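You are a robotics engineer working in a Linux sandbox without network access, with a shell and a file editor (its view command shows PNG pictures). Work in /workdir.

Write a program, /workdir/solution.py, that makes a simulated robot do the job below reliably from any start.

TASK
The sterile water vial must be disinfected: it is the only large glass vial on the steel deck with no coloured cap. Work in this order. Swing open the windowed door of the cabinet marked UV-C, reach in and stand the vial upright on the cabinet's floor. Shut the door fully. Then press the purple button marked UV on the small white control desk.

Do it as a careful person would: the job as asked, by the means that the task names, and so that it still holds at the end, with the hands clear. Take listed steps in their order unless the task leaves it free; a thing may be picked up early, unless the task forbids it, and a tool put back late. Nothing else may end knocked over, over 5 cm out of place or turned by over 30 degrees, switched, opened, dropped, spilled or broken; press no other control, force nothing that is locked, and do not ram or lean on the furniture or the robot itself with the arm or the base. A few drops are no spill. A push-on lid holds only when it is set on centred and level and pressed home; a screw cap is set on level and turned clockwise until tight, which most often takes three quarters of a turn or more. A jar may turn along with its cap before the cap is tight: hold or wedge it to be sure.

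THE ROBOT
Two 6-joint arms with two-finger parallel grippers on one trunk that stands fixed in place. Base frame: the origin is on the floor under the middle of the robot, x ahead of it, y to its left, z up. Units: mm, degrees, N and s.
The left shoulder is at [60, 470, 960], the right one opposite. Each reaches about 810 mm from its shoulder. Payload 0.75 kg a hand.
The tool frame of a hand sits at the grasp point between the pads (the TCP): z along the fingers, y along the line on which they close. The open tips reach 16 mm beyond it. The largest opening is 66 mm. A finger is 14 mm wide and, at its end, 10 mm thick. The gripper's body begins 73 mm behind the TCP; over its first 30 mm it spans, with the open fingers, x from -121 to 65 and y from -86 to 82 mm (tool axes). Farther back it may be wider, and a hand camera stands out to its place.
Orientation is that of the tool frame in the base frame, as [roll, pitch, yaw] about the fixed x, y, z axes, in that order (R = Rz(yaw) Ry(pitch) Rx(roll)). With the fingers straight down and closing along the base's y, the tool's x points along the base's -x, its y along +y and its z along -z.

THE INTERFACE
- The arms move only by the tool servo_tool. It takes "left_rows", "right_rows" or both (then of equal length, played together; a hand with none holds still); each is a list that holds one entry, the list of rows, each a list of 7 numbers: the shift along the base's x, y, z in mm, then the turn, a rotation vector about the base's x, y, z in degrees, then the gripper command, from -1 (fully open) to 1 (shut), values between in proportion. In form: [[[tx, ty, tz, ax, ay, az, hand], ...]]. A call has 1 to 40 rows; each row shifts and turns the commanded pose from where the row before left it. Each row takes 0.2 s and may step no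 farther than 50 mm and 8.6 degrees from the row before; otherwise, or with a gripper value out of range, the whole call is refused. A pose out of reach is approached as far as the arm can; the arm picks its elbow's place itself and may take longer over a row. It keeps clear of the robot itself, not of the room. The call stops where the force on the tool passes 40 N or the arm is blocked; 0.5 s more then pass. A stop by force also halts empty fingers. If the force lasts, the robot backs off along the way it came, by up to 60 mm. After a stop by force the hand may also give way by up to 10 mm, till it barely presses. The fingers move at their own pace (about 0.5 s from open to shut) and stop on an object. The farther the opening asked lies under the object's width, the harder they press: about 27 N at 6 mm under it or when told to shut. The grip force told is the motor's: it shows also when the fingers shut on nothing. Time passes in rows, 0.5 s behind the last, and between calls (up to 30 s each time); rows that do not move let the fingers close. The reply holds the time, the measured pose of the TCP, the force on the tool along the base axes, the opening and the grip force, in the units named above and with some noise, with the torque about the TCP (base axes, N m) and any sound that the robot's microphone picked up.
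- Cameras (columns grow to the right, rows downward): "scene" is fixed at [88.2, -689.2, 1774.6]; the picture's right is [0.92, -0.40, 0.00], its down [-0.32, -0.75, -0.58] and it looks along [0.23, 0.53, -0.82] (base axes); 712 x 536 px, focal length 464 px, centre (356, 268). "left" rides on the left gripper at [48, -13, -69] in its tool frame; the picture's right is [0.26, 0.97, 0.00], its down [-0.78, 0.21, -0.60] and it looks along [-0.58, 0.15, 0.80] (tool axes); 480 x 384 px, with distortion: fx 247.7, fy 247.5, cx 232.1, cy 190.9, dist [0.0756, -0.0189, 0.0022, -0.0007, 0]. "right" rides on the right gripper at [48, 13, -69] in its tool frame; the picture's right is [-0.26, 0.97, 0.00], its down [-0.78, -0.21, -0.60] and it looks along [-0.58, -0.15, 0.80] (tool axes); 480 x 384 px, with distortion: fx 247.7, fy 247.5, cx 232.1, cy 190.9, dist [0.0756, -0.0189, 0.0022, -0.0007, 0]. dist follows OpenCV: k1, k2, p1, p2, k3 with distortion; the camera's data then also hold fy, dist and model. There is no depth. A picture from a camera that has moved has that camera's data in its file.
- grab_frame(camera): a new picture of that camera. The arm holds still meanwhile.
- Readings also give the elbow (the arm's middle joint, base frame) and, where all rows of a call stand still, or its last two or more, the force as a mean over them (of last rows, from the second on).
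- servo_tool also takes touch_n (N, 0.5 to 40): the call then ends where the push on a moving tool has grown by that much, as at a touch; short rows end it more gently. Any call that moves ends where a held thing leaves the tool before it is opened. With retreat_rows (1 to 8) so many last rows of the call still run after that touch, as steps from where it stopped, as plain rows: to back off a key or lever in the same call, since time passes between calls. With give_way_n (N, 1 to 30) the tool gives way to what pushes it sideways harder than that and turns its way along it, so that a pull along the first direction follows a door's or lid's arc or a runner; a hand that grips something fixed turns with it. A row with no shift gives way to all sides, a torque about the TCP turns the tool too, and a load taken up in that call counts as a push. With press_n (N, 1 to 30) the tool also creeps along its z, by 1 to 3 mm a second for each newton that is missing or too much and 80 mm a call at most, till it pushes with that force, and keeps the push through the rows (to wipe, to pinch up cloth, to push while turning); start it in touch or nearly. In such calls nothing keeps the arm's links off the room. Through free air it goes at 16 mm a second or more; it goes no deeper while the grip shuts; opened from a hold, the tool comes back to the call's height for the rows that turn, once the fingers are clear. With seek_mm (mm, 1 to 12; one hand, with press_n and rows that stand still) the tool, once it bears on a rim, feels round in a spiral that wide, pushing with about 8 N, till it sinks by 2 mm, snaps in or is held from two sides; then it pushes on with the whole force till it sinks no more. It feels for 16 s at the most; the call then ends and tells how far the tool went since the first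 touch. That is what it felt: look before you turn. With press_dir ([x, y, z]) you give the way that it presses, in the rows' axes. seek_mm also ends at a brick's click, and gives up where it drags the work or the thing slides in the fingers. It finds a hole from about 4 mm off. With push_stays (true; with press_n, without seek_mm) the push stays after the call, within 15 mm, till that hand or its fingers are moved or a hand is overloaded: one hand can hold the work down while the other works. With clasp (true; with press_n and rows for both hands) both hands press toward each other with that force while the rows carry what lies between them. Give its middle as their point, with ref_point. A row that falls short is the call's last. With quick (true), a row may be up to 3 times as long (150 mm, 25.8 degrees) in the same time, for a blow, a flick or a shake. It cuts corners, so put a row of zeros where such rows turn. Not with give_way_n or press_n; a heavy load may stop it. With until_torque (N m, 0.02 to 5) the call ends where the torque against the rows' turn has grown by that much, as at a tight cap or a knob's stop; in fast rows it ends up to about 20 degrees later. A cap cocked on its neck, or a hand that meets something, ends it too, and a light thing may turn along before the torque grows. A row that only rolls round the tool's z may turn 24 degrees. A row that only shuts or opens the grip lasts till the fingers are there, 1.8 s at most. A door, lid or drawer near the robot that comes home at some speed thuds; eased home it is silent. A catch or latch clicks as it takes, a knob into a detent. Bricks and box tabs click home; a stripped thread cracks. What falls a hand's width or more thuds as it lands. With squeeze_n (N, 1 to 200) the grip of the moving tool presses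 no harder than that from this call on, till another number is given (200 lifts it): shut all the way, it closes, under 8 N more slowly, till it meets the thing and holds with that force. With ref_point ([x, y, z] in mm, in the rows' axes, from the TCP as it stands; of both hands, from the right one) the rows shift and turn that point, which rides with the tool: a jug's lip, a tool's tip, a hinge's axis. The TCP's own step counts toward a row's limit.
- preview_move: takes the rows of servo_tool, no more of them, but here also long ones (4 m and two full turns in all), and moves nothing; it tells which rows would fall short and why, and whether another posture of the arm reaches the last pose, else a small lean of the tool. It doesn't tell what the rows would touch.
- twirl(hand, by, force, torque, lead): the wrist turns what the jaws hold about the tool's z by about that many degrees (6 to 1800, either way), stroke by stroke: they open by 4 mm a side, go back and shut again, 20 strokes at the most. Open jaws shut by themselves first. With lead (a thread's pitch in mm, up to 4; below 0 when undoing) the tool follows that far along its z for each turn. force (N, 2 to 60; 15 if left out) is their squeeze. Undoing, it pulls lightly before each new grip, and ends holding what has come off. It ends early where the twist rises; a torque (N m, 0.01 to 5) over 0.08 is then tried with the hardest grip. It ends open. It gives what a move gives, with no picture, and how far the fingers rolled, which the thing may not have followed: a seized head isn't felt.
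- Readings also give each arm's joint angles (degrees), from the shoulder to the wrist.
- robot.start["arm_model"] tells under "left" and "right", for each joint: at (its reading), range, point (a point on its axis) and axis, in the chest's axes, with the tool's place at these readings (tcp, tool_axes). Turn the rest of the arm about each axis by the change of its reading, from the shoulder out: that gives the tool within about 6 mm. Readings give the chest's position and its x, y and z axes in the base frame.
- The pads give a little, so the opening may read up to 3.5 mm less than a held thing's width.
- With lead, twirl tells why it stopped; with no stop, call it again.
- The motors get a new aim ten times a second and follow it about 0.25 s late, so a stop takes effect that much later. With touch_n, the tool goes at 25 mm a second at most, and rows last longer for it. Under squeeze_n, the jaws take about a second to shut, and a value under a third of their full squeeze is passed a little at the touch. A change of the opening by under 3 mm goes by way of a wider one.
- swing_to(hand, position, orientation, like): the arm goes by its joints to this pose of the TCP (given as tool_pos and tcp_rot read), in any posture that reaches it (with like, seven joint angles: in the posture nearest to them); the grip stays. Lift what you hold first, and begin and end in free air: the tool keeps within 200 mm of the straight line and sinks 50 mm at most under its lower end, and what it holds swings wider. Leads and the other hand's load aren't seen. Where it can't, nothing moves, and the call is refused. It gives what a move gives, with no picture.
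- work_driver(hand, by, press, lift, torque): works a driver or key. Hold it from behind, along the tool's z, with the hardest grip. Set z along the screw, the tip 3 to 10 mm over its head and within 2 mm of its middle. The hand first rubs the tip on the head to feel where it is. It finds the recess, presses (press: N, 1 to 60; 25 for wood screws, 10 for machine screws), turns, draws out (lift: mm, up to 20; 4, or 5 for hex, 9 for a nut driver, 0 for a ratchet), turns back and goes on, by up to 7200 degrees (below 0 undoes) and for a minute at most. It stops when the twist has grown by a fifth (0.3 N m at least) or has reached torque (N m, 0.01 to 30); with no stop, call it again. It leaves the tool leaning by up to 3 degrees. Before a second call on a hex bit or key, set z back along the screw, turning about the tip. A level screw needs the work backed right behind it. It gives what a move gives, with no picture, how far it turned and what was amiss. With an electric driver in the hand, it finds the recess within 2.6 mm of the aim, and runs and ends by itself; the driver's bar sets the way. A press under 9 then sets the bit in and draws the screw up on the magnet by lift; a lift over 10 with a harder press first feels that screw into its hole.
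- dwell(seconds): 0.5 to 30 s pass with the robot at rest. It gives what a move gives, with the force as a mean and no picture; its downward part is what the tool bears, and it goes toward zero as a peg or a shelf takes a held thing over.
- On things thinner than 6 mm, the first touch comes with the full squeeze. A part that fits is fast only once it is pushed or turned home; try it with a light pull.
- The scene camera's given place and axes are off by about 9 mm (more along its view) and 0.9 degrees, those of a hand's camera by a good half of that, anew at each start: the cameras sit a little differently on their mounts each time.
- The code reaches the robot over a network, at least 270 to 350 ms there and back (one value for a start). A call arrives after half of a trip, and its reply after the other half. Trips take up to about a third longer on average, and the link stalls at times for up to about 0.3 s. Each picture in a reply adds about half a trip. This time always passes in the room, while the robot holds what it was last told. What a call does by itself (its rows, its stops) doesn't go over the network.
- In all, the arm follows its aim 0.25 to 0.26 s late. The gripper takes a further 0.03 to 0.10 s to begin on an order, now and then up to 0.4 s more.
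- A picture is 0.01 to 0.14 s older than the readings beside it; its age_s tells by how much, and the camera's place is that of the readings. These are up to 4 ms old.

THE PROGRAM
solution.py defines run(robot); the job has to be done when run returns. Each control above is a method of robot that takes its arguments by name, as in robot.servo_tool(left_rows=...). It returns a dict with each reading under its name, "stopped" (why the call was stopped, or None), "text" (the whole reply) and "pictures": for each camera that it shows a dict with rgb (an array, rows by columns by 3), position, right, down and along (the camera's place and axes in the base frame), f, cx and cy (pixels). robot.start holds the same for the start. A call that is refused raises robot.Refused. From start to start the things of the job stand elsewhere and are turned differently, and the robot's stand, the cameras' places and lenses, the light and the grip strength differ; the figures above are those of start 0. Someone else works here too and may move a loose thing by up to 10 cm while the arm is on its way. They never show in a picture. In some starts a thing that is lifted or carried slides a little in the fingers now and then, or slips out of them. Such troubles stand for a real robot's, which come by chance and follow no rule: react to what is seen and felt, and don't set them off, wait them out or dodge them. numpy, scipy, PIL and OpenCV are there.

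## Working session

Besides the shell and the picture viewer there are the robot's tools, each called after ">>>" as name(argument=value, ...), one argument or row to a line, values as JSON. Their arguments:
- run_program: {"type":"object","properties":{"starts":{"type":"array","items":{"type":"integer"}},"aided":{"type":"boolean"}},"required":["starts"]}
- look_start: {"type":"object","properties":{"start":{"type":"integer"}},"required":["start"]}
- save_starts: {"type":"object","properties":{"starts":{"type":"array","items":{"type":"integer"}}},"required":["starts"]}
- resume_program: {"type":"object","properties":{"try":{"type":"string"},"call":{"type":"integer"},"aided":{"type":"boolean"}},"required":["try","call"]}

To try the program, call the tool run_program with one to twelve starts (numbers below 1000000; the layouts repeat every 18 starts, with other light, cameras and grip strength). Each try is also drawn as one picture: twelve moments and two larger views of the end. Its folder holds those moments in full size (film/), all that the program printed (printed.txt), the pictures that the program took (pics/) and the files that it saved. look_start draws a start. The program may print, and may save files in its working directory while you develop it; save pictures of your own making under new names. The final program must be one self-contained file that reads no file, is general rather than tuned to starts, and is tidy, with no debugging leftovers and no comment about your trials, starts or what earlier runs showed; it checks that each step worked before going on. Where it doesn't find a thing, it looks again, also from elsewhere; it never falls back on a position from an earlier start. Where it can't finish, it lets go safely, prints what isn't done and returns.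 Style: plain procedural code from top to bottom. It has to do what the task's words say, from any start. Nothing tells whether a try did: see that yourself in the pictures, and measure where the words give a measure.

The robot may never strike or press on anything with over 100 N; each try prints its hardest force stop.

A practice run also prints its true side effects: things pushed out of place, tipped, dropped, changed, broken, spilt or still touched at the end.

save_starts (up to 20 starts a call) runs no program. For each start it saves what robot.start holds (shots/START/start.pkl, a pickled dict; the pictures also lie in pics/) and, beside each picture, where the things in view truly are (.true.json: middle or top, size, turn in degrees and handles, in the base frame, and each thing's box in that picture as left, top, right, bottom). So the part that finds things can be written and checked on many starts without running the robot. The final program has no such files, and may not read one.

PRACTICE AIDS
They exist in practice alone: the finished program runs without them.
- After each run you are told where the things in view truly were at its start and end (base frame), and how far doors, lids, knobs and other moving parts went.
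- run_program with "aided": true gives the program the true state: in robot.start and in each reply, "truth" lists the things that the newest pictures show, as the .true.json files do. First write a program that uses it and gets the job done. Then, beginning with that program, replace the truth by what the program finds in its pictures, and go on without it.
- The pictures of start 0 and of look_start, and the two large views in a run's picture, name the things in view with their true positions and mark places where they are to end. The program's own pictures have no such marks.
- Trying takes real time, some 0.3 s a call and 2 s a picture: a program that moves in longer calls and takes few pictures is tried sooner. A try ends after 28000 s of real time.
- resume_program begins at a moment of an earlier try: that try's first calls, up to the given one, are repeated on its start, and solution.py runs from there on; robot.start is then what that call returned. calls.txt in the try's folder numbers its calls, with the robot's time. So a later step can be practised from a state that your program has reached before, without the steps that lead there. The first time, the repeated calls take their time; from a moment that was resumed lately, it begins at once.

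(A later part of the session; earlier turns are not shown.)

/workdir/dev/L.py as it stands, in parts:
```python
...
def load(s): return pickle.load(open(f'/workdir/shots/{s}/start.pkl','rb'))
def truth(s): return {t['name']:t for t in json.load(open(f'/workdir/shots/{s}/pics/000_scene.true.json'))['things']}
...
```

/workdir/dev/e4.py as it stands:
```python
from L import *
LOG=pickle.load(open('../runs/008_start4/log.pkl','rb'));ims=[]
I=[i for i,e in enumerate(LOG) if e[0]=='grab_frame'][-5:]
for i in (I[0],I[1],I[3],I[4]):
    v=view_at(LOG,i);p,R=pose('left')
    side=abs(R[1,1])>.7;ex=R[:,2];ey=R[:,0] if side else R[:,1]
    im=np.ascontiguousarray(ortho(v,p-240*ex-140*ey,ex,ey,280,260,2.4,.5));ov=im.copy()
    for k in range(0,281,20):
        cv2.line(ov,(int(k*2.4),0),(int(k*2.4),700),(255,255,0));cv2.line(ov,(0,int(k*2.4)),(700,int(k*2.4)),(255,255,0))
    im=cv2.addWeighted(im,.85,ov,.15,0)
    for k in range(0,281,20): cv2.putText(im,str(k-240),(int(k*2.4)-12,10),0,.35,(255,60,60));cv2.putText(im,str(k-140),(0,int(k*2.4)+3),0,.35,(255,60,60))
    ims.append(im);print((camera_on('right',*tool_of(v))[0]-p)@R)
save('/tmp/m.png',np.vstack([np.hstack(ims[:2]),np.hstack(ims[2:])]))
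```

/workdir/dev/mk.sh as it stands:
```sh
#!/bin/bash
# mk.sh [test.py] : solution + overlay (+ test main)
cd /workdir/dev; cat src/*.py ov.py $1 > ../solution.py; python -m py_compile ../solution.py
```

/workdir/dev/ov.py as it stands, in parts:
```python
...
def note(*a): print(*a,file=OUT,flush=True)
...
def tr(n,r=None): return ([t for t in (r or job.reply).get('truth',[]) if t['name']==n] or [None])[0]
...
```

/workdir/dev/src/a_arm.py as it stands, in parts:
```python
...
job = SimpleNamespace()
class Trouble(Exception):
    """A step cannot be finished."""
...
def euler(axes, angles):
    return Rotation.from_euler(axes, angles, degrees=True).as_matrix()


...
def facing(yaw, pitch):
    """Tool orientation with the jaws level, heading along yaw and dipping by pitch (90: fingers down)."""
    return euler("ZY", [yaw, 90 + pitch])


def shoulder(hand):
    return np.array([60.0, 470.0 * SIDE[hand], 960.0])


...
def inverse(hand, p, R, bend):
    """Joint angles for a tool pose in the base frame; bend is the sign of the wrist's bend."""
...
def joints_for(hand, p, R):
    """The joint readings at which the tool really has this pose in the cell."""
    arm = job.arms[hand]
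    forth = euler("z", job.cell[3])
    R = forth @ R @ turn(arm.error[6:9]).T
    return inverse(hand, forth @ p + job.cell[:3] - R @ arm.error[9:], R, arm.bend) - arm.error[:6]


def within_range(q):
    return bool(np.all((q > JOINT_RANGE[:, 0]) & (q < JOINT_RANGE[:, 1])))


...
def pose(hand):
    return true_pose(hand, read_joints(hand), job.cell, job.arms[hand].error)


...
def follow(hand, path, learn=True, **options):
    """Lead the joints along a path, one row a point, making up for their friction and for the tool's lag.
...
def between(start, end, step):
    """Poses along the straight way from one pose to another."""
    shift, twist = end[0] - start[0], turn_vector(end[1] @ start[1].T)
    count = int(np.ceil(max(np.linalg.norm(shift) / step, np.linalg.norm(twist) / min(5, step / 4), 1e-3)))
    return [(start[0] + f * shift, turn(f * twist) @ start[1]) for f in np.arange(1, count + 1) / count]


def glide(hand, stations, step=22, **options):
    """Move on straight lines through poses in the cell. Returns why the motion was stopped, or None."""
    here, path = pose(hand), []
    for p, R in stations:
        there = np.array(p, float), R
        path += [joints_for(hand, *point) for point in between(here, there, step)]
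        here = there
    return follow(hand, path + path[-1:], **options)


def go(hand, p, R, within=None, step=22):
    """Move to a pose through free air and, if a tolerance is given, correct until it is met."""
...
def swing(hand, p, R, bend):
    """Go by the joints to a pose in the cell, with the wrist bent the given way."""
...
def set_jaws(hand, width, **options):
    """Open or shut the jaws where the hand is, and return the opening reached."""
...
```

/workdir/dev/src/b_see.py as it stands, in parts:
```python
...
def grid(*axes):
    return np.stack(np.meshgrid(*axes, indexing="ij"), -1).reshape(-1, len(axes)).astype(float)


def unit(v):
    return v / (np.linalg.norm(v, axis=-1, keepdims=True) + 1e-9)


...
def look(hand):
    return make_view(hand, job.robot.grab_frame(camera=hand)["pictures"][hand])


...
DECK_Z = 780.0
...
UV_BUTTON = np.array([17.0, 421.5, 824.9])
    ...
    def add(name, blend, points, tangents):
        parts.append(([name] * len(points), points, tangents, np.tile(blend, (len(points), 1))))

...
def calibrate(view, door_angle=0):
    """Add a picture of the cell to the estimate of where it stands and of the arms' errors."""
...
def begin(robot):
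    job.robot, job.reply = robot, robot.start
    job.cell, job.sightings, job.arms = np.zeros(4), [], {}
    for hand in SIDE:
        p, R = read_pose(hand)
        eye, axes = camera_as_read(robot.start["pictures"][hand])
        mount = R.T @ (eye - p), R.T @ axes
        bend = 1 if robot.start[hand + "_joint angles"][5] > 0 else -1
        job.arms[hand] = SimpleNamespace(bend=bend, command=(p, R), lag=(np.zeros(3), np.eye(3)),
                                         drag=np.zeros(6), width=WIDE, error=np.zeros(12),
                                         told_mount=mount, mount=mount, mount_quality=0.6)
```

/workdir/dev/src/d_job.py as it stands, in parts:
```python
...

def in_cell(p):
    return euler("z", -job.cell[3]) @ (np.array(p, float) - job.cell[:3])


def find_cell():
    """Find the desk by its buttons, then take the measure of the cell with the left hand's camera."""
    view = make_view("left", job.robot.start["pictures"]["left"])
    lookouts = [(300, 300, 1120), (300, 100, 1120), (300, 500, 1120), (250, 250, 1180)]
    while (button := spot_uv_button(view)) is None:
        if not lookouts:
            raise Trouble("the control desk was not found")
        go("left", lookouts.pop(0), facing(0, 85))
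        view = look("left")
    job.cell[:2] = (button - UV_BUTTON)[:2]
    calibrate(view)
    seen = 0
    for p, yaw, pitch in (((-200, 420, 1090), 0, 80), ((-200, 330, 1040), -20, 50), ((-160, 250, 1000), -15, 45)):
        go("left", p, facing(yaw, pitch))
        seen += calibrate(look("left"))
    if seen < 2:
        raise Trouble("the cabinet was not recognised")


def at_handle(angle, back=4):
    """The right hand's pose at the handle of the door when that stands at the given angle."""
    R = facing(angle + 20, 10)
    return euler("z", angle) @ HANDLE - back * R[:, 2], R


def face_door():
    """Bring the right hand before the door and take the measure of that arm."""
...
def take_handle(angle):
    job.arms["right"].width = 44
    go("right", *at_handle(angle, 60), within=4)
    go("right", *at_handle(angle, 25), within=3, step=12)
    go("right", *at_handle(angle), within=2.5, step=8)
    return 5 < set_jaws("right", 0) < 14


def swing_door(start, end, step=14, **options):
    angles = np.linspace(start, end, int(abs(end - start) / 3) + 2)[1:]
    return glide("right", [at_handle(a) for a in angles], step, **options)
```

View /tmp/m.png

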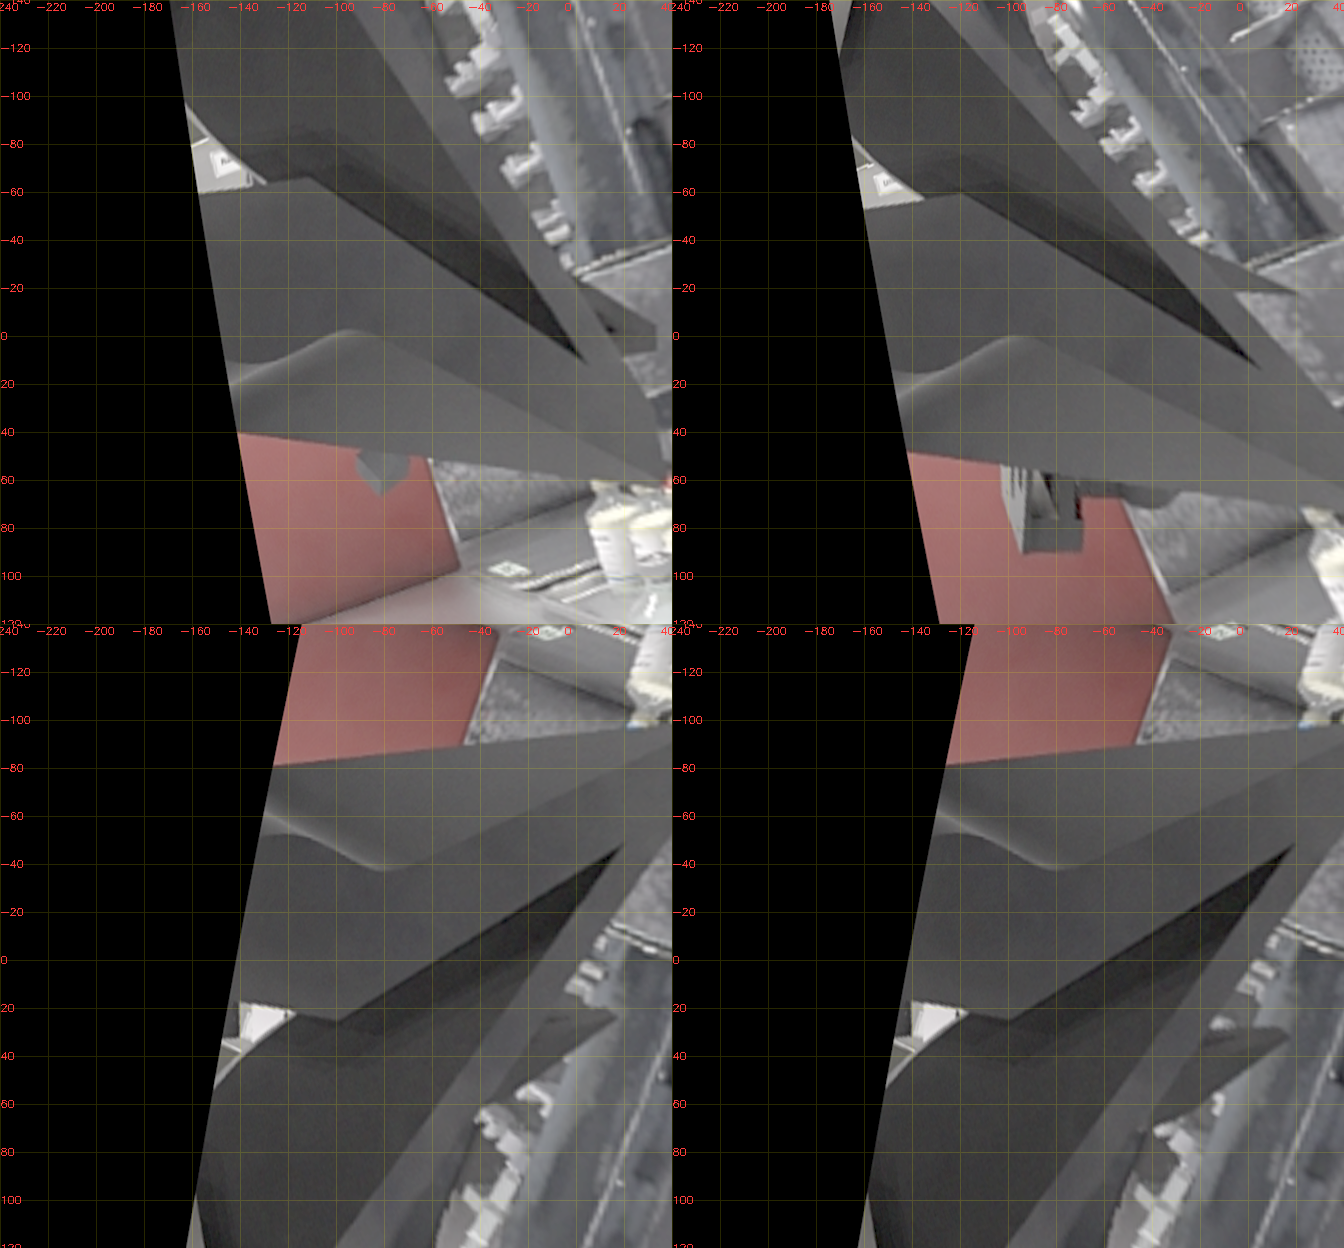

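```bash
cd /workdir/dev
cat > u2.py <<'EOF'
def main(robot):
    begin(robot);find_cell()
    go('left',(-200,440,1090),facing(0,80))
    face_door()
    go('right',(-270,130,1030),facing(42,8))
    P=(-70,260,990)
    go('left',P,facing(-35,10));look('right')
    set_jaws('left',49)
    go('left',(-70,260,1010),facing(-35,10)@euler('z',45))
    go('left',(-70,260,1010),facing(-35,10)@euler('z',90));look('right')
    set_jaws('left',66);look('right')
EOF
./mk.sh u2.py; python - <<'EOF'
from L import *
for H in [(494,-135)]:
    print(inverse('right',np.array([-270+H[0],130+H[1],1030.]),facing(42,8),-1))
    for r in(0,45,90): print(inverse('left',np.array([-70+H[0],260+H[1],1010.]),facing(-35,10)@euler('z',r),1))
EOF
```

```text
[ 87.1   8.1 121.4  64.3 -51.1 -44.6]
[  48.9    6.1  127.6 -156.2   35.8  162.8]
[  48.9    6.1  127.6 -156.2   35.8  117.8]
[  48.9    6.1  127.6 -156.2   35.8   72.8]
```

>>> run_program(
  starts=[6],
)

```text
start 6: the program ran to its end; ended at 46 s after 25 calls; force stops 0; side effects: none; picture: runs/009_start6/film.png
truly, at the start (base frame, mm): ultraviolet cabinet door middle [500.0, 15.0, 930.0], turned to 0.0 degrees (shut 0.0, open 120.0); sterile water vial middle [407.0, 402.0, 833.0], turned 118.0 degrees; ultraviolet start button middle [511.0, 286.0, 822.0], slid to -0.0 (shut 0.0, open 4.0); carousel index button middle [511.0, 327.0, 822.0], slid to -0.0 (shut 0.0, open 4.0); label print button middle [511.0, 246.0, 822.0], slid to -0.0 (shut 0.0, open 4.0); right mixer button middle [511.0, 368.0, 822.0], slid to -0.0 (shut 0.0, open 4.0); left mixer button middle [511.0, 409.0, 822.0], slid to -0.0 (shut 0.0, open 4.0); mix time dial middle [573.0, 310.0, 828.0], turned to -60.0 degrees (shut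 -60.0, open 60.0); flip cap middle [553.0, 532.0, 893.0], turned -96.0 degrees; cell power switch middle [583.0, 400.0, 838.0], turned to 22.0 degrees (shut -22.0, open 22.0); spray bottle trigger middle [695.0, 310.0, 960.0], turned to -0.0 degrees (shut 0.0, open 20.0)
truly, at the end (base frame, mm): ultraviolet cabinet door middle [500.0, 15.0, 930.0], turned to 0.0 degrees (shut 0.0, open 120.0); sterile water vial middle [407.0, 402.0, 833.0], turned 118.0 degrees; ultraviolet start button middle [511.0, 286.0, 822.0], slid to -0.0 (shut 0.0, open 4.0); label print button middle [511.0, 246.0, 822.0], slid to -0.0 (shut 0.0, open 4.0); carousel index button middle [511.0, 327.0, 822.0], slid to -0.0 (shut 0.0, open 4.0); mix time dial middle [573.0, 310.0, 828.0], turned to -60.0 degrees (shut -60.0, open 60.0); right mixer button middle [511.0, 368.0, 822.0], slid to -0.0 (shut 0.0, open 4.0); spray bottle trigger middle [695.0, 310.0, 960.0], turned to -0.0 degrees (shut 0.0, open 20.0); spray bottle middle [700.0, 280.0, 892.0], turned -80.0 degrees; left mixer button middle [511.0, 409.0, 822.0], slid to -0.0 (shut 0.0, open 4.0); cell power switch middle [583.0, 400.0, 838.0], turned to 22.0 degrees (shut -22.0, open 22.0)
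truly, parts that move: ultraviolet cabinet door turns from 0 (shut) to 120 (open) degrees: 0 at the start, 0 to 0 on the way, 0 at the end; ultraviolet start button slides from 0 (shut) to 4 (open) mm: -0 at the start, -0 to -0 on the way, -0 at the end; carousel index button slides from 0 (shut) to 4 (open) mm: -0 at the start, -0 to -0 on the way, -0 at the end; label print button slides from 0 (shut) to 4 (open) mm: -0 at the start, -0 to -0 on the way, -0 at the end; right mixer button slides from 0 (shut) to 4 (open) mm: -0 at the start, -0 to -0 on the way, -0 at the end; left mixer button slides from 0 (shut) to 4 (open) mm: -0 at the start, -0 to -0 on the way, -0 at the end; mix time dial turns from -60 (shut) to 60 (open) degrees: -60 at the start, -60 to -60 on the way, -60 at the end; cell power switch turns from -22 (shut) to 22 (open) degrees: 22 at the start, 22 to 22 on the way, 22 at the end
```

```bash
cd /workdir/dev; D=$(ls -d ../runs/009*); cut -c1-170 $D/out.txt | tail -9; sed -i "s#../runs/008_start4#$D#; s/\[-5:\]/[-3:]/; s/(I\[0\],I\[1\],I\[3\],I\[4\])/I/; s/np.vstack(\[np.hstack(ims\[:2\]),np.hstack(ims\[2:\])\])/np.hstack(ims[:2])/; s/side=abs(R\[1,1\])>.7/side=abs(R[2,1])<.5/" e4.py; python e4.py
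```

```text
17 31 go<glide<follow r [-269.6  132.6 1030.1] [42.4  7.9  0.4] F [ 2 15 -5] w 65.9 0.1 q [ 88  10 120  58 -50 -43] lag [4 1 4] 
18 35 go<glide<follow l [-69.3 262.7 983.9] [-35.7  10.9   0.3] F [-8  7  4] w 66.0 0.1 q [  50   10  129 -164   39  165] lag [4 0 1] 
19 grab_frame look {'camera': 'right'}
20 37 set_jaws l [-68.6 262.6 985.3] [-35.6  10.3   0.3] F [-6  4  5] w 49.0 0.1 q [  50   10  129 -164   40  166] lag [ 3 -3  7] 
21 40 go<glide<follow l [ -68.   257.5 1007.6] [-35.1  10.7  44. ] F [  0   1 -10] w 49.0 0.1 q [  51    7  127 -160   35  116] lag [ 3 -3  7] 
22 43 go<glide<follow l [ -71.1  261.1 1012.1] [-34.9  10.3  79.7] F [  9 -10  -5] w 49.0 0.0 q [  51    6  128 -159   35   71] lag [ 1 -1  9] 
23 grab_frame look {'camera': 'right'}
24 45 set_jaws l [ -71.2  261.5 1012.1] [-35.   10.3  79.7] F [ 6 -9 -5] w 65.8 0.0 q [  50    6  128 -160   35   71] lag [ 2 -2  7] 
25 grab_frame look {'camera': 'right'}
[  17.7 -302.8 -118.5]
[-299.6  -45.  -116.7]
[-300.2  -43.6 -116.2]
```

View /tmp/m.png

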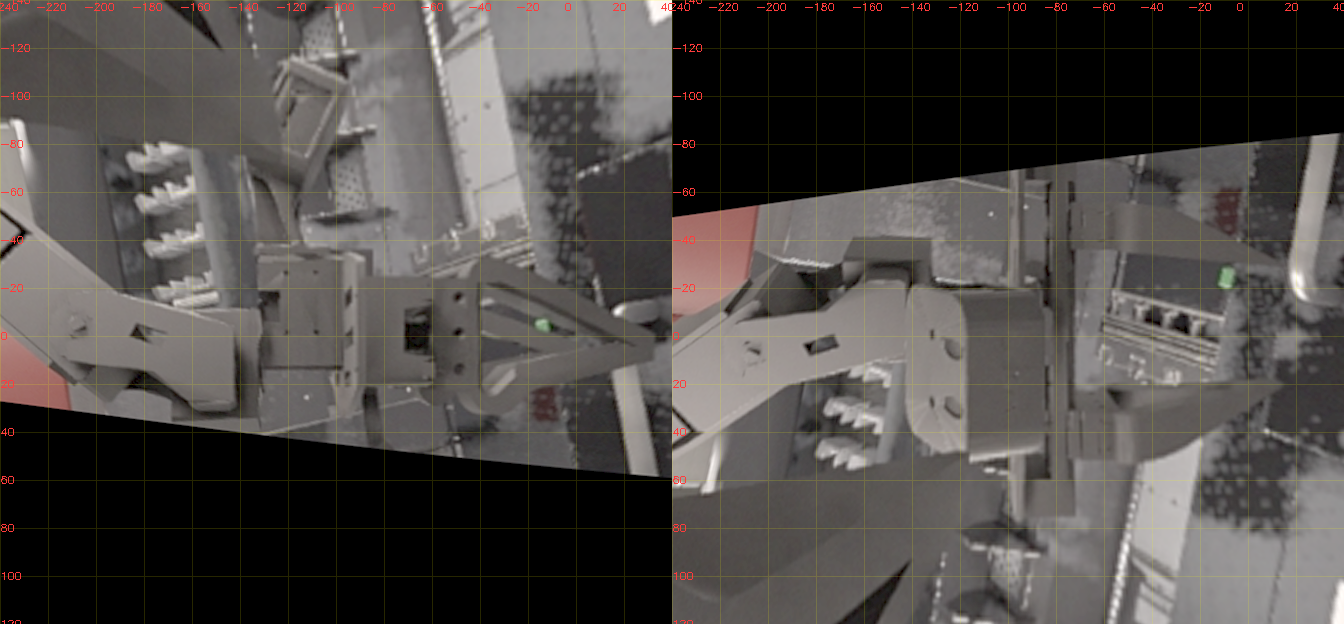

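```bash
cd /workdir/dev; cat > e5.py <<'EOF'
from L import *
def box(x,y,z,n=(3,5,4)): return grid(*[np.linspace(*a,k) for a,k in zip((x,y,z),n)])
G=np.vstack([box((-18,18),(-86,82),(-95,-73),(2,25,4)),box((-27,27),(-80,80),(-100,-95),(2,25,2)),box((-121,-121),(-22,22),(-122,-122)),box((-105,-105),(-22,22),(-96,-96)),
  box((65,65),(-25,0),(-81,-81)),box((-30,30),(-35,35),(-215,-100),(2,2,12)),box((-22,26),(-56,56),(-70,-35),(2,2,6)),box((0,10),(-35,35),(16,16))])
def clear(P):
    x,y,z=np.moveaxis(P,-1,0);out=np.maximum(15-x,0)
    d=[np.hypot(out,np.maximum(a,0)) for a in(275-y,1050-z,z-810,y-15)]
    d.append(np.sqrt(np.maximum(36-x,0)**2+(y-225)**2+(z-1032)**2)-8)
    return np.min(d,0).min(-1)
for H in[(494,-135),(494,-185),(544,-235),(494,-285)]:
  sh=shoulder('left')-[*H,0]
  for p,h in((5,68),(10,64),(15,58),(20,54),(25,50),(35,45)):
    out=[]
    for D in(570,585,595):
        best=None
        for psi in range(-60,11,3):
            R=facing(psi,p);C=grid(np.arange(20,125,2),np.arange(100,232,3),[810+h+8]);ok=np.linalg.norm(C-200*R[:,2]-sh,axis=1)<D;C=C[ok]
            if not len(C): continue
            c=clear(C[:,None]+G@R.T)>=8
            if c.any():
                k=np.argmax(C[:,0]*c-1000*~c)
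                if best is None or C[k,0]>best[0]: best=(int(C[k,0]),int(C[k,1]),psi)
        out.append(best)
    print(H,p,out)
EOF
python e5.py; python - <<'EOF'
from L import *
for s in range(18):
    t=truth(s);H=t['ultraviolet cabinet door']['pivot'][:2];v=t.get('sterile water vial')
    if v is None:
        v=[x for x in json.load(open(f'/workdir/shots/{s}/pics/000_left.true.json'))['things'] if x['name']=='sterile water vial'];v=v[0] if v else None
    print(s,H,v and v['centre'][:2],v and np.subtract(v['centre'][:2],H))
EOF
```

```text
(494, -135) 5 [(124, 100, -45), (124, 100, -45), (124, 100, -45)]
(494, -135) 10 [(124, 100, -45), (124, 100, -45), (124, 100, -45)]
(494, -135) 15 [(124, 100, -45), (124, 100, -45), (124, 100, -45)]
(494, -135) 20 [(124, 100, -45), (124, 100, -45), (124, 100, -45)]
(494, -135) 25 [(124, 103, -45), (124, 100, -45), (124, 100, -45)]
(494, -135) 35 [(124, 130, -39), (124, 109, -42), (124, 100, -45)]
(494, -185) 5 [(124, 133, -36), (124, 109, -42), (124, 100, -45)]
(494, -185) 10 [(124, 136, -36), (124, 112, -42), (124, 100, -45)]
(494, -185) 15 [(124, 139, -36), (124, 115, -42), (124, 100, -45)]
(494, -185) 20 [(118, 139, -36), (124, 124, -39), (124, 109, -42)]
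(494, -185) 25 [(112, 142, -36), (124, 133, -36), (124, 118, -42)]
(494, -185) 35 [(90, 142, -42), (110, 142, -39), (122, 142, -36)]
(544, -235) 5 [(48, 193, -18), (58, 199, -12), (68, 139, -42)]
(544, -235) 10 [(46, 193, -18), (56, 196, -12), (64, 136, -48)]
(544, -235) 15 [(44, 193, -18), (54, 199, -12), (60, 136, -45)]
(544, -235) 20 [(40, 196, -18), (50, 199, -12), (54, 199, -9)]
(544, -235) 25 [(36, 199, -18), (46, 202, -12), (52, 202, -9)]
(544, -235) 35 [(22, 202, -21), (32, 202, -15), (38, 199, -12)]
(494, -285) 5 [(40, 196, -21), (48, 190, -18), (58, 136, -54)]
(494, -285) 10 [(40, 196, -21), (48, 199, -15), (56, 136, -54)]
(494, -285) 15 [(36, 196, -21), (44, 193, -18), (52, 136, -54)]
(494, -285) 20 [(34, 199, -21), (40, 193, -18), (48, 202, -12)]
(494, -285) 25 [(28, 202, -21), (36, 196, -18), (42, 196, -15)]
(494, -285) 35 [None, (24, 205, -18), (28, 196, -18)]
0 [494.0, -185.0] [446.0, 392.0] [-48. 577.]
1 [494.0, -135.0] [277.0, 303.0] [-217.  438.]
2 [544.0, -235.0] [439.0, 251.0] [-105.  486.]
3 [494.0, -135.0] [376.0, 460.0] [-118.  595.]
4 [494.0, -285.0] [446.0, 241.0] [-48. 526.]
5 [494.0, -185.0] [337.0, 431.0] [-157.  616.]
6 [494.0, -135.0] [407.0, 402.0] [-87. 537.]
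7 [494.0, -185.0] [418.0, 237.0] [-76. 422.]
8 [494.0, -185.0] [297.0, 225.0] [-197.  410.]
9 [544.0, -235.0] [422.0, 336.0] [-122.  571.]
10 [494.0, -185.0] [301.0, 167.0] [-193.  352.]
11 [544.0, -235.0] [347.0, 162.0] [-197.  397.]
12 [494.0, -185.0] [355.0, 323.0] [-139.  508.]
13 [494.0, -285.0] [360.0, 124.0] [-134.  409.]
14 [544.0, -235.0] [320.0, 153.0] [-224.  388.]
15 [544.0, -235.0] [327.0, 169.0] [-217.  404.]
16 [494.0, -285.0] [382.0, 304.0] [-112.  589.]
17 [544.0, -235.0] [431.0, 382.0] [-113.  617.]
```

```bash
cd /workdir/dev
python - <<'EOF'
s=open('src/a_arm.py').read()
old=s[s.index('def glide('):s.index('def go(')]
new='''def joint_path(hand, here, stations, step):
    """Joint readings along straight lines through poses in the cell; None if the joints cannot follow them."""
    path = [joints_for(hand, *here)]
    for p, R in stations:
        there = np.array(p, float), R
        path += [joints_for(hand, *point) for point in between(here, there, step)]
        here = there
    return path[1:] if within_range(np.array(path[1:])) and abs(np.diff(path, axis=0)).max() < 25 else None


def glide(hand, stations, step=22, **options):
    """Move on straight lines through poses in the cell. Returns why the motion was stopped, or None."""
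    path = joint_path(hand, pose(hand), stations, step)
    if path is None:
        raise Trouble(f"the {hand} arm cannot reach where it has to go")
    return follow(hand, path + path[-1:], **options)


'''
s=s.replace(old,new)
open('src/a_arm.py','w').write(s)
EOF
cat > src/c_plan.py <<'EOF'
# ---------------------------------------------------------------- choosing poses for the left hand

FLOOR_Z = 810.0
VIAL_RADIUS = 24.5
GRIP_HEIGHT = 58.0
GRIP_LEAD = 6.0

# Boxes to keep out of, as x, y and z ranges in the cell.
FURNITURE = np.array([
    [[-900, 900], [-900, 1500], [0, DECK_Z]],   # deck
    [[15, 400], [-85, 340], [0, FLOOR_Z]],      # cabinet: floor, walls, roof and lamps
    [[15, 400], [275, 340], [0, 1300]],
    [[15, 400], [-85, 15], [0, 1300]],
    [[15, 400], [-85, 340], [1050, 1300]],
    [[36, 220], [217, 233], [1024, 1050]],
    [[36, 220], [57, 73], [1024, 1050]],
    [[-19, 140], [355, 569], [0, 818]],         # desk and its controls
    [[5, 140], [365, 560], [0, 845]],
    [[10, 200], [590, 900], [0, 900]],          # tray of capped vials
], float)
SHUT_DOOR = np.array([[-40, 15], [0, 292], [0, 1068]], float)
OPEN_DOOR = np.array([[-295, 15], [-200, 70], [0, 1068]], float)


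def block(x, y, z, counts):
    return grid(*(np.linspace(*span, count) for span, count in zip((x, y, z), counts)))


# Points on the outside of the left hand, in the tool's axes.
HAND_SHAPE = np.vstack([
    block((0, 10), (-35, 35), (16, 16), (2, 2, 1)),          # fingertips
    block((-20, 26), (-56, 56), (-70, -38), (2, 2, 3)),      # finger roots
    block((-18, 18), (-86, 82), (-95, -73), (2, 13, 3)),     # rail
    block((-27, 27), (-80, 80), (-100, -95), (2, 13, 2)),
    block((65, 65), (-28, 2), (-81, -81), (1, 2, 1)),        # camera
    block((-121, -121), (-22, 22), (-122, -122), (1, 3, 1)),  # bracket on top
    block((-105, -105), (-22, 22), (-96, -96), (1, 3, 1)),
    block((-30, 30), (-35, 35), (-215, -100), (2, 2, 8)),    # wrist
])


def in_cell(p):
    return euler("z", -job.cell[3]) @ (np.array(p, float) - job.cell[:3])


def clearance(p, R):
    """The least gap between the left hand and the furniture, for one tool position or many."""
    table = [[-2000, in_cell((180, 300, 0))[0]], [-2000, 2000], [0, 833]]
    boxes = np.array([*FURNITURE, table, OPEN_DOOR if job.door_open else SHUT_DOOR])
    points = (np.asarray(p, float)[..., None, :] + HAND_SHAPE @ R.T)[..., None, :]
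    gaps = np.maximum(np.maximum(boxes[..., 0] - points, points - boxes[..., 1]), 0)
    return np.linalg.norm(gaps, axis=-1).min((-1, -2))


def wrist_offset(p, R):
    """From the left shoulder to the wrist."""
    return p - 200 * R[:, 2] - in_cell(shoulder("left"))


def heading(R):
    """The level direction in which a tool with level jaws points."""
    return unit(np.cross(R[:, 1], [0, 0, 1]))


def holding(foot, R):
    """The tool's position when it holds the vial that stands at foot."""
    return foot + [0, 0, GRIP_HEIGHT] - GRIP_LEAD * heading(R)


def plan_grasp(foot, pitch):
    """The best orientation to take the vial from the side at this pitch; None if there is none."""
    options = []
    for yaw in range(-70, 111, 5):
        R = facing(yaw, pitch)
        p = holding(foot, R)
        way = p - np.array([0, 35, 70])[:, None] * heading(R)
        gap = clearance(way, R).min()
        wrists = wrist_offset(way, R)
        joints = np.array([joints_for("left", point, R) for point in way])
        if (gap > 6 and within_range(joints) and joints[:, 4].min() > 25 and joints[:, 3].max() < 0
                and np.hypot(*wrists.T[:2]).min() > 160 and np.linalg.norm(wrists, axis=1).max() < 575):
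            options.append((min(gap, 14) - 0.1 * abs(joints[0, 4] - 55) - 0.1 * max(0, -130 - joints[:, 3].min()), yaw))
    return facing(max(options)[1], pitch) if options else None


def plan_reach(pitch, heights, lead):
    """The tool's place and orientation that bring something, lead ahead of it, well into the cabinet."""
    options = []
    for yaw in range(-36, 1, 3):
        R = facing(yaw, pitch)
        places = grid(np.arange(24, 81, 2), np.arange(120, 211, 3), [min(heights)])
        places = places[np.linalg.norm(wrist_offset(places, R), axis=1) < 583]
        if len(places):
            gap = np.min([clearance(places + [0, 0, z - min(heights)] - back * heading(R), R)
                          for z in heights for back in (0, 25, 50)], 0)
            reach = np.linalg.norm(wrist_offset(places, R), axis=1)
            depth = places[:, 0] + lead * heading(R)[0]
            score = depth + np.minimum(gap, 18) - 3 * np.maximum(8 - gap, 0) - 0.2 * np.maximum(reach - 540, 0)
            options.append((score.max(), yaw, places[score.argmax()]))
    if not options:
        raise Trouble("the cabinet is out of the left arm's reach")
    _, yaw, place = max(options, key=lambda option: option[0])
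    return place, facing(yaw, pitch)


EOF
python - <<'EOF'
s=open('/workdir/dev/src/d_job.py').read()
a=s.index('def in_cell');b=s.index('def find_cell')
s=s[:a]+s[b:]
open('/workdir/dev/src/d_job.py','w').write(s)
s=open('/workdir/dev/src/b_see.py').read()
s=s.replace("job.cell, job.sightings, job.arms = np.zeros(4), [], {}","job.cell, job.sightings, job.arms, job.door_open = np.zeros(4), [], {}, False")
open('/workdir/dev/src/b_see.py','w').write(s)
EOF
cat > e6.py <<'EOF'
from L import *
def yw(R): return None if R is None else round(np.degrees(np.arctan2(*heading(R)[1::-1])))
done=set()
for s in range(18):
    begin(SimpleNamespace(start=load(s)));t=truth(s);H=t['ultraviolet cabinet door']['pivot'];job.cell[:3]=H;job.door_open=True
    foot=np.r_[np.subtract(t['sterile water vial']['centre'][:2],H[:2]),780];o=[]
    for pitch in(20,25):
        R=plan_grasp(foot,pitch);o+=[yw(R)]+([] if R is None else [clearance(holding(foot,R),R).round(),joints_for('left',holding(foot,R),R).round().astype(int)])
    print(s,foot[:2],*o)
    if tuple(H) not in done:
        done.add(tuple(H));t0=time.time()
        for pitch,hs,lead in((20,(868,884),6),(12,(838,),37)):
            p,R=plan_reach(pitch,hs,lead);print('    ',H,p,yw(R),clearance(p,R).round(),np.linalg.norm(wrist_offset(p,R)).round(),p+lead*heading(R),joints_for('left',p,R).round(),round(time.time()-t0,1))
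EOF
python e6.py
```

```text
0 [-48. 577.] 30 8.0 [  39   29  135 -105   65  163] 25 11.0 [  36   24  138 -110   58  162]
     [494.0, -185.0, 0.0] [ 80. 150. 868.] -21 14.0 554.0 [ 85.6 147.8 868. ] [ 52.  58.  59. -96.  29. 109.] 18.4
     [494.0, -185.0, 0.0] [ 80. 162. 838.] -15 10.0 555.0 [115.7 152.4 838. ] [  54.   64.   59. -111.   41.  126.] 26.3
1 [-217.  438.] 90 20.0 [ 59  41 102 -30 102 162] 80 20.0 [ 62  36 109 -34  94 159]
     [494.0, -135.0, 0.0] [ 80. 177. 868.] 0 16.0 539.0 [ 86. 177. 868.] [ 53.  54.  66. -89.  48. 113.] 17.1
     [494.0, -135.0, 0.0] [ 80. 177. 838.] 0 10.0 539.0 [117. 177. 838.] [  53.   61.   65. -103.   54.  126.] 25.6
2 [-105.  486.] 5 25.0 [  52   30  131 -115   61  162] 5 33.0 [  51   27  130 -113   54  157]
     [544.0, -235.0, 0.0] [ 50. 201. 868.] -12 9.0 583.0 [ 55.9 199.8 868. ] [ 53.  65.  43. -81.  39.  95.] 3.4
     [544.0, -235.0, 0.0] [ 50. 198. 838.] -15 9.0 578.0 [ 85.7 188.4 838. ] [  53.   69.   46. -104.   38.  117.] 5.5
3 [-118.  595.] 50 25.0 [ 40  27 142 -86  70 168] 45 33.0 [ 38  22 146 -91  64 166]
4 [-48. 526.] 0 24.0 [  50   30  131 -123   59  163] 10 19.0 [  52   29  125 -104   56  152]
     [494.0, -285.0, 0.0] [ 80. 210. 868.] -36 0.0 566.0 [ 84.9 206.5 868. ] [  50.   60.   53. -102.   14.  107.] 1.9
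     [494.0, -285.0, 0.0] [ 80. 210. 838.] -27 0.0 574.0 [113.  193.2 838. ] [  53.   68.   48. -116.   29.  125.] 3.0
5 [-157.  616.] 65 25.0 [ 48  29 133 -63  78 163] 45 33.0 [ 50  22 147 -80  66 168]
6 [-87. 537.] 35 25.0 [ 44  28 139 -96  68 166] 30 33.0 [  41   23  143 -102   61  165]
7 [-76. 422.] 0 25.0 [  55   29  134 -119   61  164] 0 33.0 [  54   26  134 -116   54  160]
8 [-197.  410.] 70 14.0 [ 68  46  92 -40 103 152] 70 22.0 [ 68  43  93 -38  99 152]
9 [-122.  571.] 20 25.0 [  48   28  137 -106   65  165] 15 33.0 [  45   24  140 -112   58  164]
10 [-193.  352.] None 65 21.0 [ 71  49  80 -40 104 146]
11 [-197.  397.] 60 25.0 [ 68  53  75 -50 104 140] 35 33.0 [ 72  41  99 -61  82 141]
12 [-139.  508.] 55 25.0 [ 59  35 118 -60  83 155] 25 33.0 [ 61  24 140 -86  65 162]
13 [-134.  409.] 30 25.0 [ 73  46  91 -67  84 138] 25 33.0 [ 73  42  96 -67  77 137]
14 [-224.  388.] 60 21.0 [ 71  53  75 -47 106 142] 60 28.0 [ 71  50  77 -45 102 142]
15 [-217.  404.] 55 23.0 [ 71  49  84 -50 100 143] 55 30.0 [ 71  47  85 -48  96 143]
16 [-112.  589.] 20 25.0 [ 59  28 137 -95  68 164] 15 33.0 [  57   24  141 -100   61  163]
17 [-113.  617.] 30 25.0 [  42   28  136 -102   66  164] 25 33.0 [  40   24  140 -107   59  162]
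```

```bash
cd /workdir/dev; cat > e7.py <<'EOF'
from L import *
def feas(foot,pitch,br):
    job.arms['left'].bend=br;n=0
    for yaw in range(-90,121,10):
        R=facing(yaw,pitch);p=holding(foot,R);way=p-np.array([0,70])[:,None]*heading(R);w=wrist_offset(way,R)
        if np.hypot(*w.T[:2]).min()<160 or np.linalg.norm(w,axis=1).max()>575: continue
        q=np.array([joints_for('left',x,R) for x in way])
        if not within_range(q) or (br*q[:,4]).min()<22 or (br>0 and q[:,3].max()>0): continue
        if clearance(way,R).min()>6: n+=1
    return n
begin(SimpleNamespace(start=load(0)));job.door_open=True
for H in[(494,-135),(494,-285),(544,-235)]:
    job.cell[:2]=H;print(H,'cols x -265..-45; blocks: br+1 p20, p25, p35 | br-1 p20, p25, p35')
    for y in range(720,240,-60):
        print(y,' | '.join(''.join(str(min(9,feas(np.array([x,y,780.]),p,br))) for x in range(-265,-44,44)) for br in(1,-1) for p in(20,25,35)))
EOF
time python e7.py
```

```text
(494, -135) cols x -265..-45; blocks: br+1 p20, p25, p35 | br-1 p20, p25, p35
720 024331 | 135442 | 357763 | 259999 | 269999 | 379999
660 035442 | 146653 | 358765 | 279999 | 279999 | 379999
600 046553 | 057774 | 358986 | 159999 | 269999 | 379999
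540 057661 | 058881 | 258993 | 047994 | 059994 | 379996
480 046872 | 048982 | 148994 | 026995 | 038995 | 259997
420 024773 | 036993 | 148995 | 024997 | 025997 | 037997
360 002887 | 003787 | 035899 | 023999 | 024999 | 025999
300 000566 | 001467 | 001487 | 023999 | 023999 | 025999
(494, -285) cols x -265..-45; blocks: br+1 p20, p25, p35 | br-1 p20, p25, p35
720 057663 | 057664 | 258985 | 048999 | 159999 | 379999
660 047774 | 048976 | 158997 | 037999 | 048999 | 269999
600 035885 | 047987 | 148998 | 024999 | 026999 | 047999
540 013883 | 025894 | 146995 | 023997 | 025997 | 026997
480 001774 | 003785 | 024796 | 023997 | 023997 | 025997
420 000676 | 002586 | 002697 | 024997 | 024997 | 024997
360 000677 | 000577 | 000597 | 024997 | 024997 | 024997
300 000666 | 000477 | 000366 | 024999 | 024999 | 023697
(544, -235) cols x -265..-45; blocks: br+1 p20, p25, p35 | br-1 p20, p25, p35
720 467653 | 568664 | 689985 | 699999 | 799999 | 999999
660 578764 | 589876 | 689987 | 489999 | 599999 | 999999
600 467875 | 489896 | 689998 | 269999 | 389999 | 799999
540 348773 | 468983 | 589994 | 249997 | 269997 | 479997
480 137784 | 249984 | 569995 | 239997 | 249997 | 369997
420 017875 | 039885 | 249996 | 239997 | 239997 | 259996
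360 008777 | 018877 | 028987 | 249998 | 259998 | 359997
300 007776 | 007776 | 008766 | 249999 | 259999 | 359997
real	0m6.076s
user	0m6.159s
sys	0m0.096s
```

```bash
cd /workdir/dev
python - <<'EOF'
s=open('src/c_plan.py').read()
s=s[:s.index('def plan_grasp')]+'''def plan_grasp(foot, pitch):
    """The best orientation for taking the vial from the side at this pitch; None if there is none."""
    options = []
    for yaw in range(-90, 121, 5):
        R = facing(yaw, pitch)
        way = holding(foot, R) - np.array([[0], [35], [STAND_OFF]]) * heading(R)
        wrists = wrist_offset(way, R)
        joints = np.array([joints_for("left", p, R) for p in way])
        bend, roll = abs(joints[:, 4]), abs(joints[:, 3])
        if (within_range(joints) and bend.min() > 25 and np.hypot(*wrists.T[:2]).min() > 160
                and joints[:, 2].min() > 50 and (gap := clearance(way, R).min()) > 6):
            options.append((min(gap, 18) - 0.05 * abs(yaw) - 0.1 * max(0, roll.max() - 110, bend.max() - 80), yaw))
    return facing(max(options)[1], pitch) if options else None


def plan_reach(pitch):
    """The deepest pose in the cabinet that the left hand reaches with the vial. In the later ones
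    its rail, which would not pass the jamb, stays outside."""
    for x, y, yaw in ((80, 165, -9), (76, 150, -21), (55, 201, -9), (50, 200, -12), (45, 198, -15), (40, 196, -18),
                      (35, 197, -21)):
        p, R = np.array([x, y, FLOOR_Z + GRIP_HEIGHT]), facing(yaw, pitch)
        if joints_for("left", p, R)[2] > 40:
            return p, R
    raise Trouble("the cabinet is out of the left arm's reach")


'''
s=s.replace("GRIP_LEAD = 6.0\n","GRIP_LEAD = 6.0\nSTAND_OFF = 75.0\nUP = np.array([0, 0, 1.0])\n")
open('src/c_plan.py','w').write(s)
EOF
cat > u3.py <<'EOF'
def true_foot():
    t=tr('sterile water vial',job.robot.grab_frame(camera='scene')) or tr('sterile water vial',job.robot.grab_frame(camera='left'))
    H=tr('ultraviolet cabinet door',job.robot.start)['pivot'];note('truth',t)
    return np.array([t['centre'][0]-H[0],t['centre'][1]-H[1],780.])
def main(robot):
    begin(robot);find_cell()
    go('left',(-200,440,1090),facing(0,80))
    face_door()
    ok=take_handle(0);note('handle',ok)
    if not ok: return
    s=swing_door(0,5,step=8,learn=False) or swing_door(5,80,step=20,learn=False);job.door_open=True
    go('left',(-200,440,1090),facing(0,90));look('left')
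    go('left',(-150,580,1090),facing(0,90));look('left')
    foot=true_foot()
    go('left',foot+[-10,0,215],facing(0,85));look('left')
    go('left',(-200,440,1090),facing(0,80))
    swing('left',(-150,440,1050),facing(0,10),-1)
    go('left',(-170,400,1010),facing(-10,45));calibrate(look('left'),None)
    pitch=20;R=plan_grasp(foot,20)
    if R is None: pitch=25;R=plan_grasp(foot,25)
    p=holding(foot,R);d=heading(R)
    go('left',p-STAND_OFF*d+110*UP,R);look('left')
    go('left',p-STAND_OFF*d+25*UP,R,step=15)
    go('left',p-STAND_OFF*d,R,within=3,step=8);look('left')
    f2=true_foot()
    if np.linalg.norm(f2-foot)>3: note('MOVED',f2-foot);return
    go('left',p-35*d,R,within=2,step=8);look('left')
    go('left',p,R,within=2.5,step=8);look('left')
    note('grip',set_jaws('left',0));look('left');p,R=pose('left');h=p[2]-780
    go('left',p+15*UP,R,step=6);look('left');true_foot()
    P,Q=plan_reach(pitch);D=heading(Q);P[2]=810+h
    gate=P-D*(P[0]+50)/D[0]
    glide('left',[([min(p[0],-80),p[1],p[2]+15],R),([gate[0]-20,gate[1]+30,p[2]+15],Q),(gate+15*UP,Q)],step=18)
    go('left',gate+15*UP,Q,within=3);look('left');true_foot()
    go('left',P+12*UP-25*D,Q,within=3,step=10)
    go('left',P+9*UP,Q,within=3,step=8);look('left')
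    for k in(4,0,-4,-8,-12):
        follow('left',[joints_for('left',P+k*UP,Q)]*3,learn=False)
    follow('left',[joints_for('left',P-3*UP,Q)]*3,learn=False)
    set_jaws('left',62);look('left')
    go('left',P-55*D+4*UP,Q,step=8);look('left');true_foot()
    if P[0]<60:
        job.arms['left'].width=22;L=P*[1,1,0]+836*UP
        go('left',L-50*D,Q,within=3,step=8);look('left')
        go('left',L,Q,step=5);look('left')
        go('left',L-50*D,Q,step=8);job.arms['left'].width=66
    go('left',gate+30*UP,Q);set_jaws('left',66);look('left');true_foot()
    go('left',(-150,400,1000),facing(0,20));go('left',(-150,440,1050),facing(0,10))
    swing('left',(-200,440,1090),facing(0,80),1)
    s=swing_door(80,5,step=20,learn=False) or swing_door(5,0,step=5,learn=False)
    set_jaws('right',44)
    go('right',*at_handle(0,80));job.arms['right'].width=66;go('right',(-170,210,980),facing(20,30));calibrate(look('right'))
    go('right',(-220,100,1030),facing(30,30))
    R=facing(0,65);top=UV_BUTTON*[1,1,0]+827*UP;tip=R@[9,0,16]
    go('left',top-tip+[-70,0,110],R);calibrate(look('left'))
    job.arms['left'].width=0
    go('left',top-tip+35*UP,R,within=3)
    go('left',top-tip+10*UP,R,within=1.5,step=6);look('left')
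    for k in(4,0,-3,-6,-9,-12):
        follow('left',[joints_for('left',top-tip+k*UP,R)]*2,learn=False);note((pose('left')[0]+tip-top))
    go('left',top-tip+35*UP,R,step=10);job.arms['left'].width=66
    go('left',top-tip+[-70,0,110],R);look('left')
    go('left',(-200,330,1040),facing(-20,50));look('left');look('right')
EOF
./mk.sh u3.py
```

```text
(no output)
```

>>> run_program(
  starts=[13],
  aided=true,
)

```text
start 13: the program crashed; ended at 62 s after 33 calls; force stops 0; side effects: uv door is still touched; picture: runs/010_start13/film.png
truly, at the start (base frame, mm): ultraviolet cabinet door middle [500.0, -135.0, 930.0], turned to 0.0 degrees (shut 0.0, open 120.0); sterile water vial middle [360.0, 124.0, 833.0], turned 31.0 degrees; ultraviolet start button middle [511.0, 137.0, 822.0], slid to -0.0 (shut 0.0, open 4.0); label print button middle [511.0, 96.0, 822.0], slid to -0.0 (shut 0.0, open 4.0); carousel index button middle [511.0, 177.0, 822.0], slid to -0.0 (shut 0.0, open 4.0); right mixer button middle [511.0, 218.0, 822.0], slid to -0.0 (shut 0.0, open 4.0); left mixer button middle [511.0, 259.0, 822.0], slid to -0.0 (shut 0.0, open 4.0); mix time dial middle [573.0, 160.0, 828.0], turned to -60.0 degrees (shut -60.0, open 60.0); cell power switch middle [583.0, 250.0, 838.0], turned to 22.0 degrees (shut -22.0, open 22.0); spray bottle trigger middle [695.0, 160.0, 960.0], turned to -0.0 degrees (shut 0.0, open 20.0)
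truly, at the end (base frame, mm): ultraviolet cabinet door middle [347.0, -254.0, 930.0], turned to 80.6 degrees (shut 0.0, open 120.0); sterile water vial middle [360.0, 124.0, 833.0], turned 31.0 degrees; UV cabinet floor top [615.0, -140.0, 810.0], turned -90.0 degrees; ultraviolet start button middle [511.0, 137.0, 822.0], slid to -0.0 (shut 0.0, open 4.0); label print button middle [511.0, 96.0, 822.0], slid to -0.0 (shut 0.0, open 4.0); carousel index button middle [511.0, 177.0, 822.0], slid to -0.0 (shut 0.0, open 4.0); right mixer button middle [511.0, 218.0, 822.0], slid to -0.0 (shut 0.0, open 4.0); left mixer button middle [511.0, 259.0, 822.0], slid to -0.0 (shut 0.0, open 4.0); mix time dial middle [573.0, 160.0, 828.0], turned to -60.0 degrees (shut -60.0, open 60.0); cell power switch middle [583.0, 250.0, 838.0], turned to 22.0 degrees (shut -22.0, open 22.0); flip cap middle [553.0, 382.0, 893.0], turned -96.0 degrees; right cell drawer middle [340.0, 30.0, 635.0], slid to 0.0 (shut 0.0, open 360.0); spray bottle trigger middle [695.0, 160.0, 960.0], turned to -0.0 degrees (shut 0.0, open 20.0); large meropenem vial middle [553.0, 382.0, 837.0], turned -96.0 degrees; spray bottle middle [700.0, 130.0, 892.0], turned -80.0 degrees; flip cap middle [564.0, 450.0, 893.0], turned -111.0 degrees
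truly, parts that move: ultraviolet cabinet door turns from 0 (shut) to 120 (open) degrees: 0 at the start, 0 to 80.6 on the way, 80.6 at the end; ultraviolet start button slides from 0 (shut) to 4 (open) mm: -0 at the start, -0 to -0 on the way, -0 at the end; label print button slides from 0 (shut) to 4 (open) mm: -0 at the start, -0 to -0 on the way, -0 at the end; carousel index button slides from 0 (shut) to 4 (open) mm: -0 at the start, -0 to -0 on the way, -0 at the end; right mixer button slides from 0 (shut) to 4 (open) mm: -0 at the start, -0 to -0 on the way, -0 at the end; left mixer button slides from 0 (shut) to 4 (open) mm: -0 at the start, -0 to -0 on the way, -0 at the end; mix time dial turns from -60 (shut) to 60 (open) degrees: -60 at the start, -60 to -60 on the way, -60 at the end; cell power switch turns from -22 (shut) to 22 (open) degrees: 22 at the start, 22 to 22 on the way, 22 at the end
Traceback (most recent call last):
  File "solution.py", line 717, in run
    try: (globals().get('main') or _run)(spy)
         ~~~~~~~~~~~~~~~~~~~~~~~~~~~~~~~^^^^^
  File "solution.py", line 740, in main
    go('left',p-STAND_OFF*d+110*UP,R);look('left')
    ~~^^^^^^^^^^^^^^^^^^^^^^^^^^^^^^^
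  File "solution.py", line 167, in go
    stopped = glide(hand, [(p, R)], step)
  File "solution.py", line 160, in glide
    raise Trouble(f"the {hand} arm cannot reach where it has to go")
<run_path>.Trouble: the left arm cannot reach where it has to go
```

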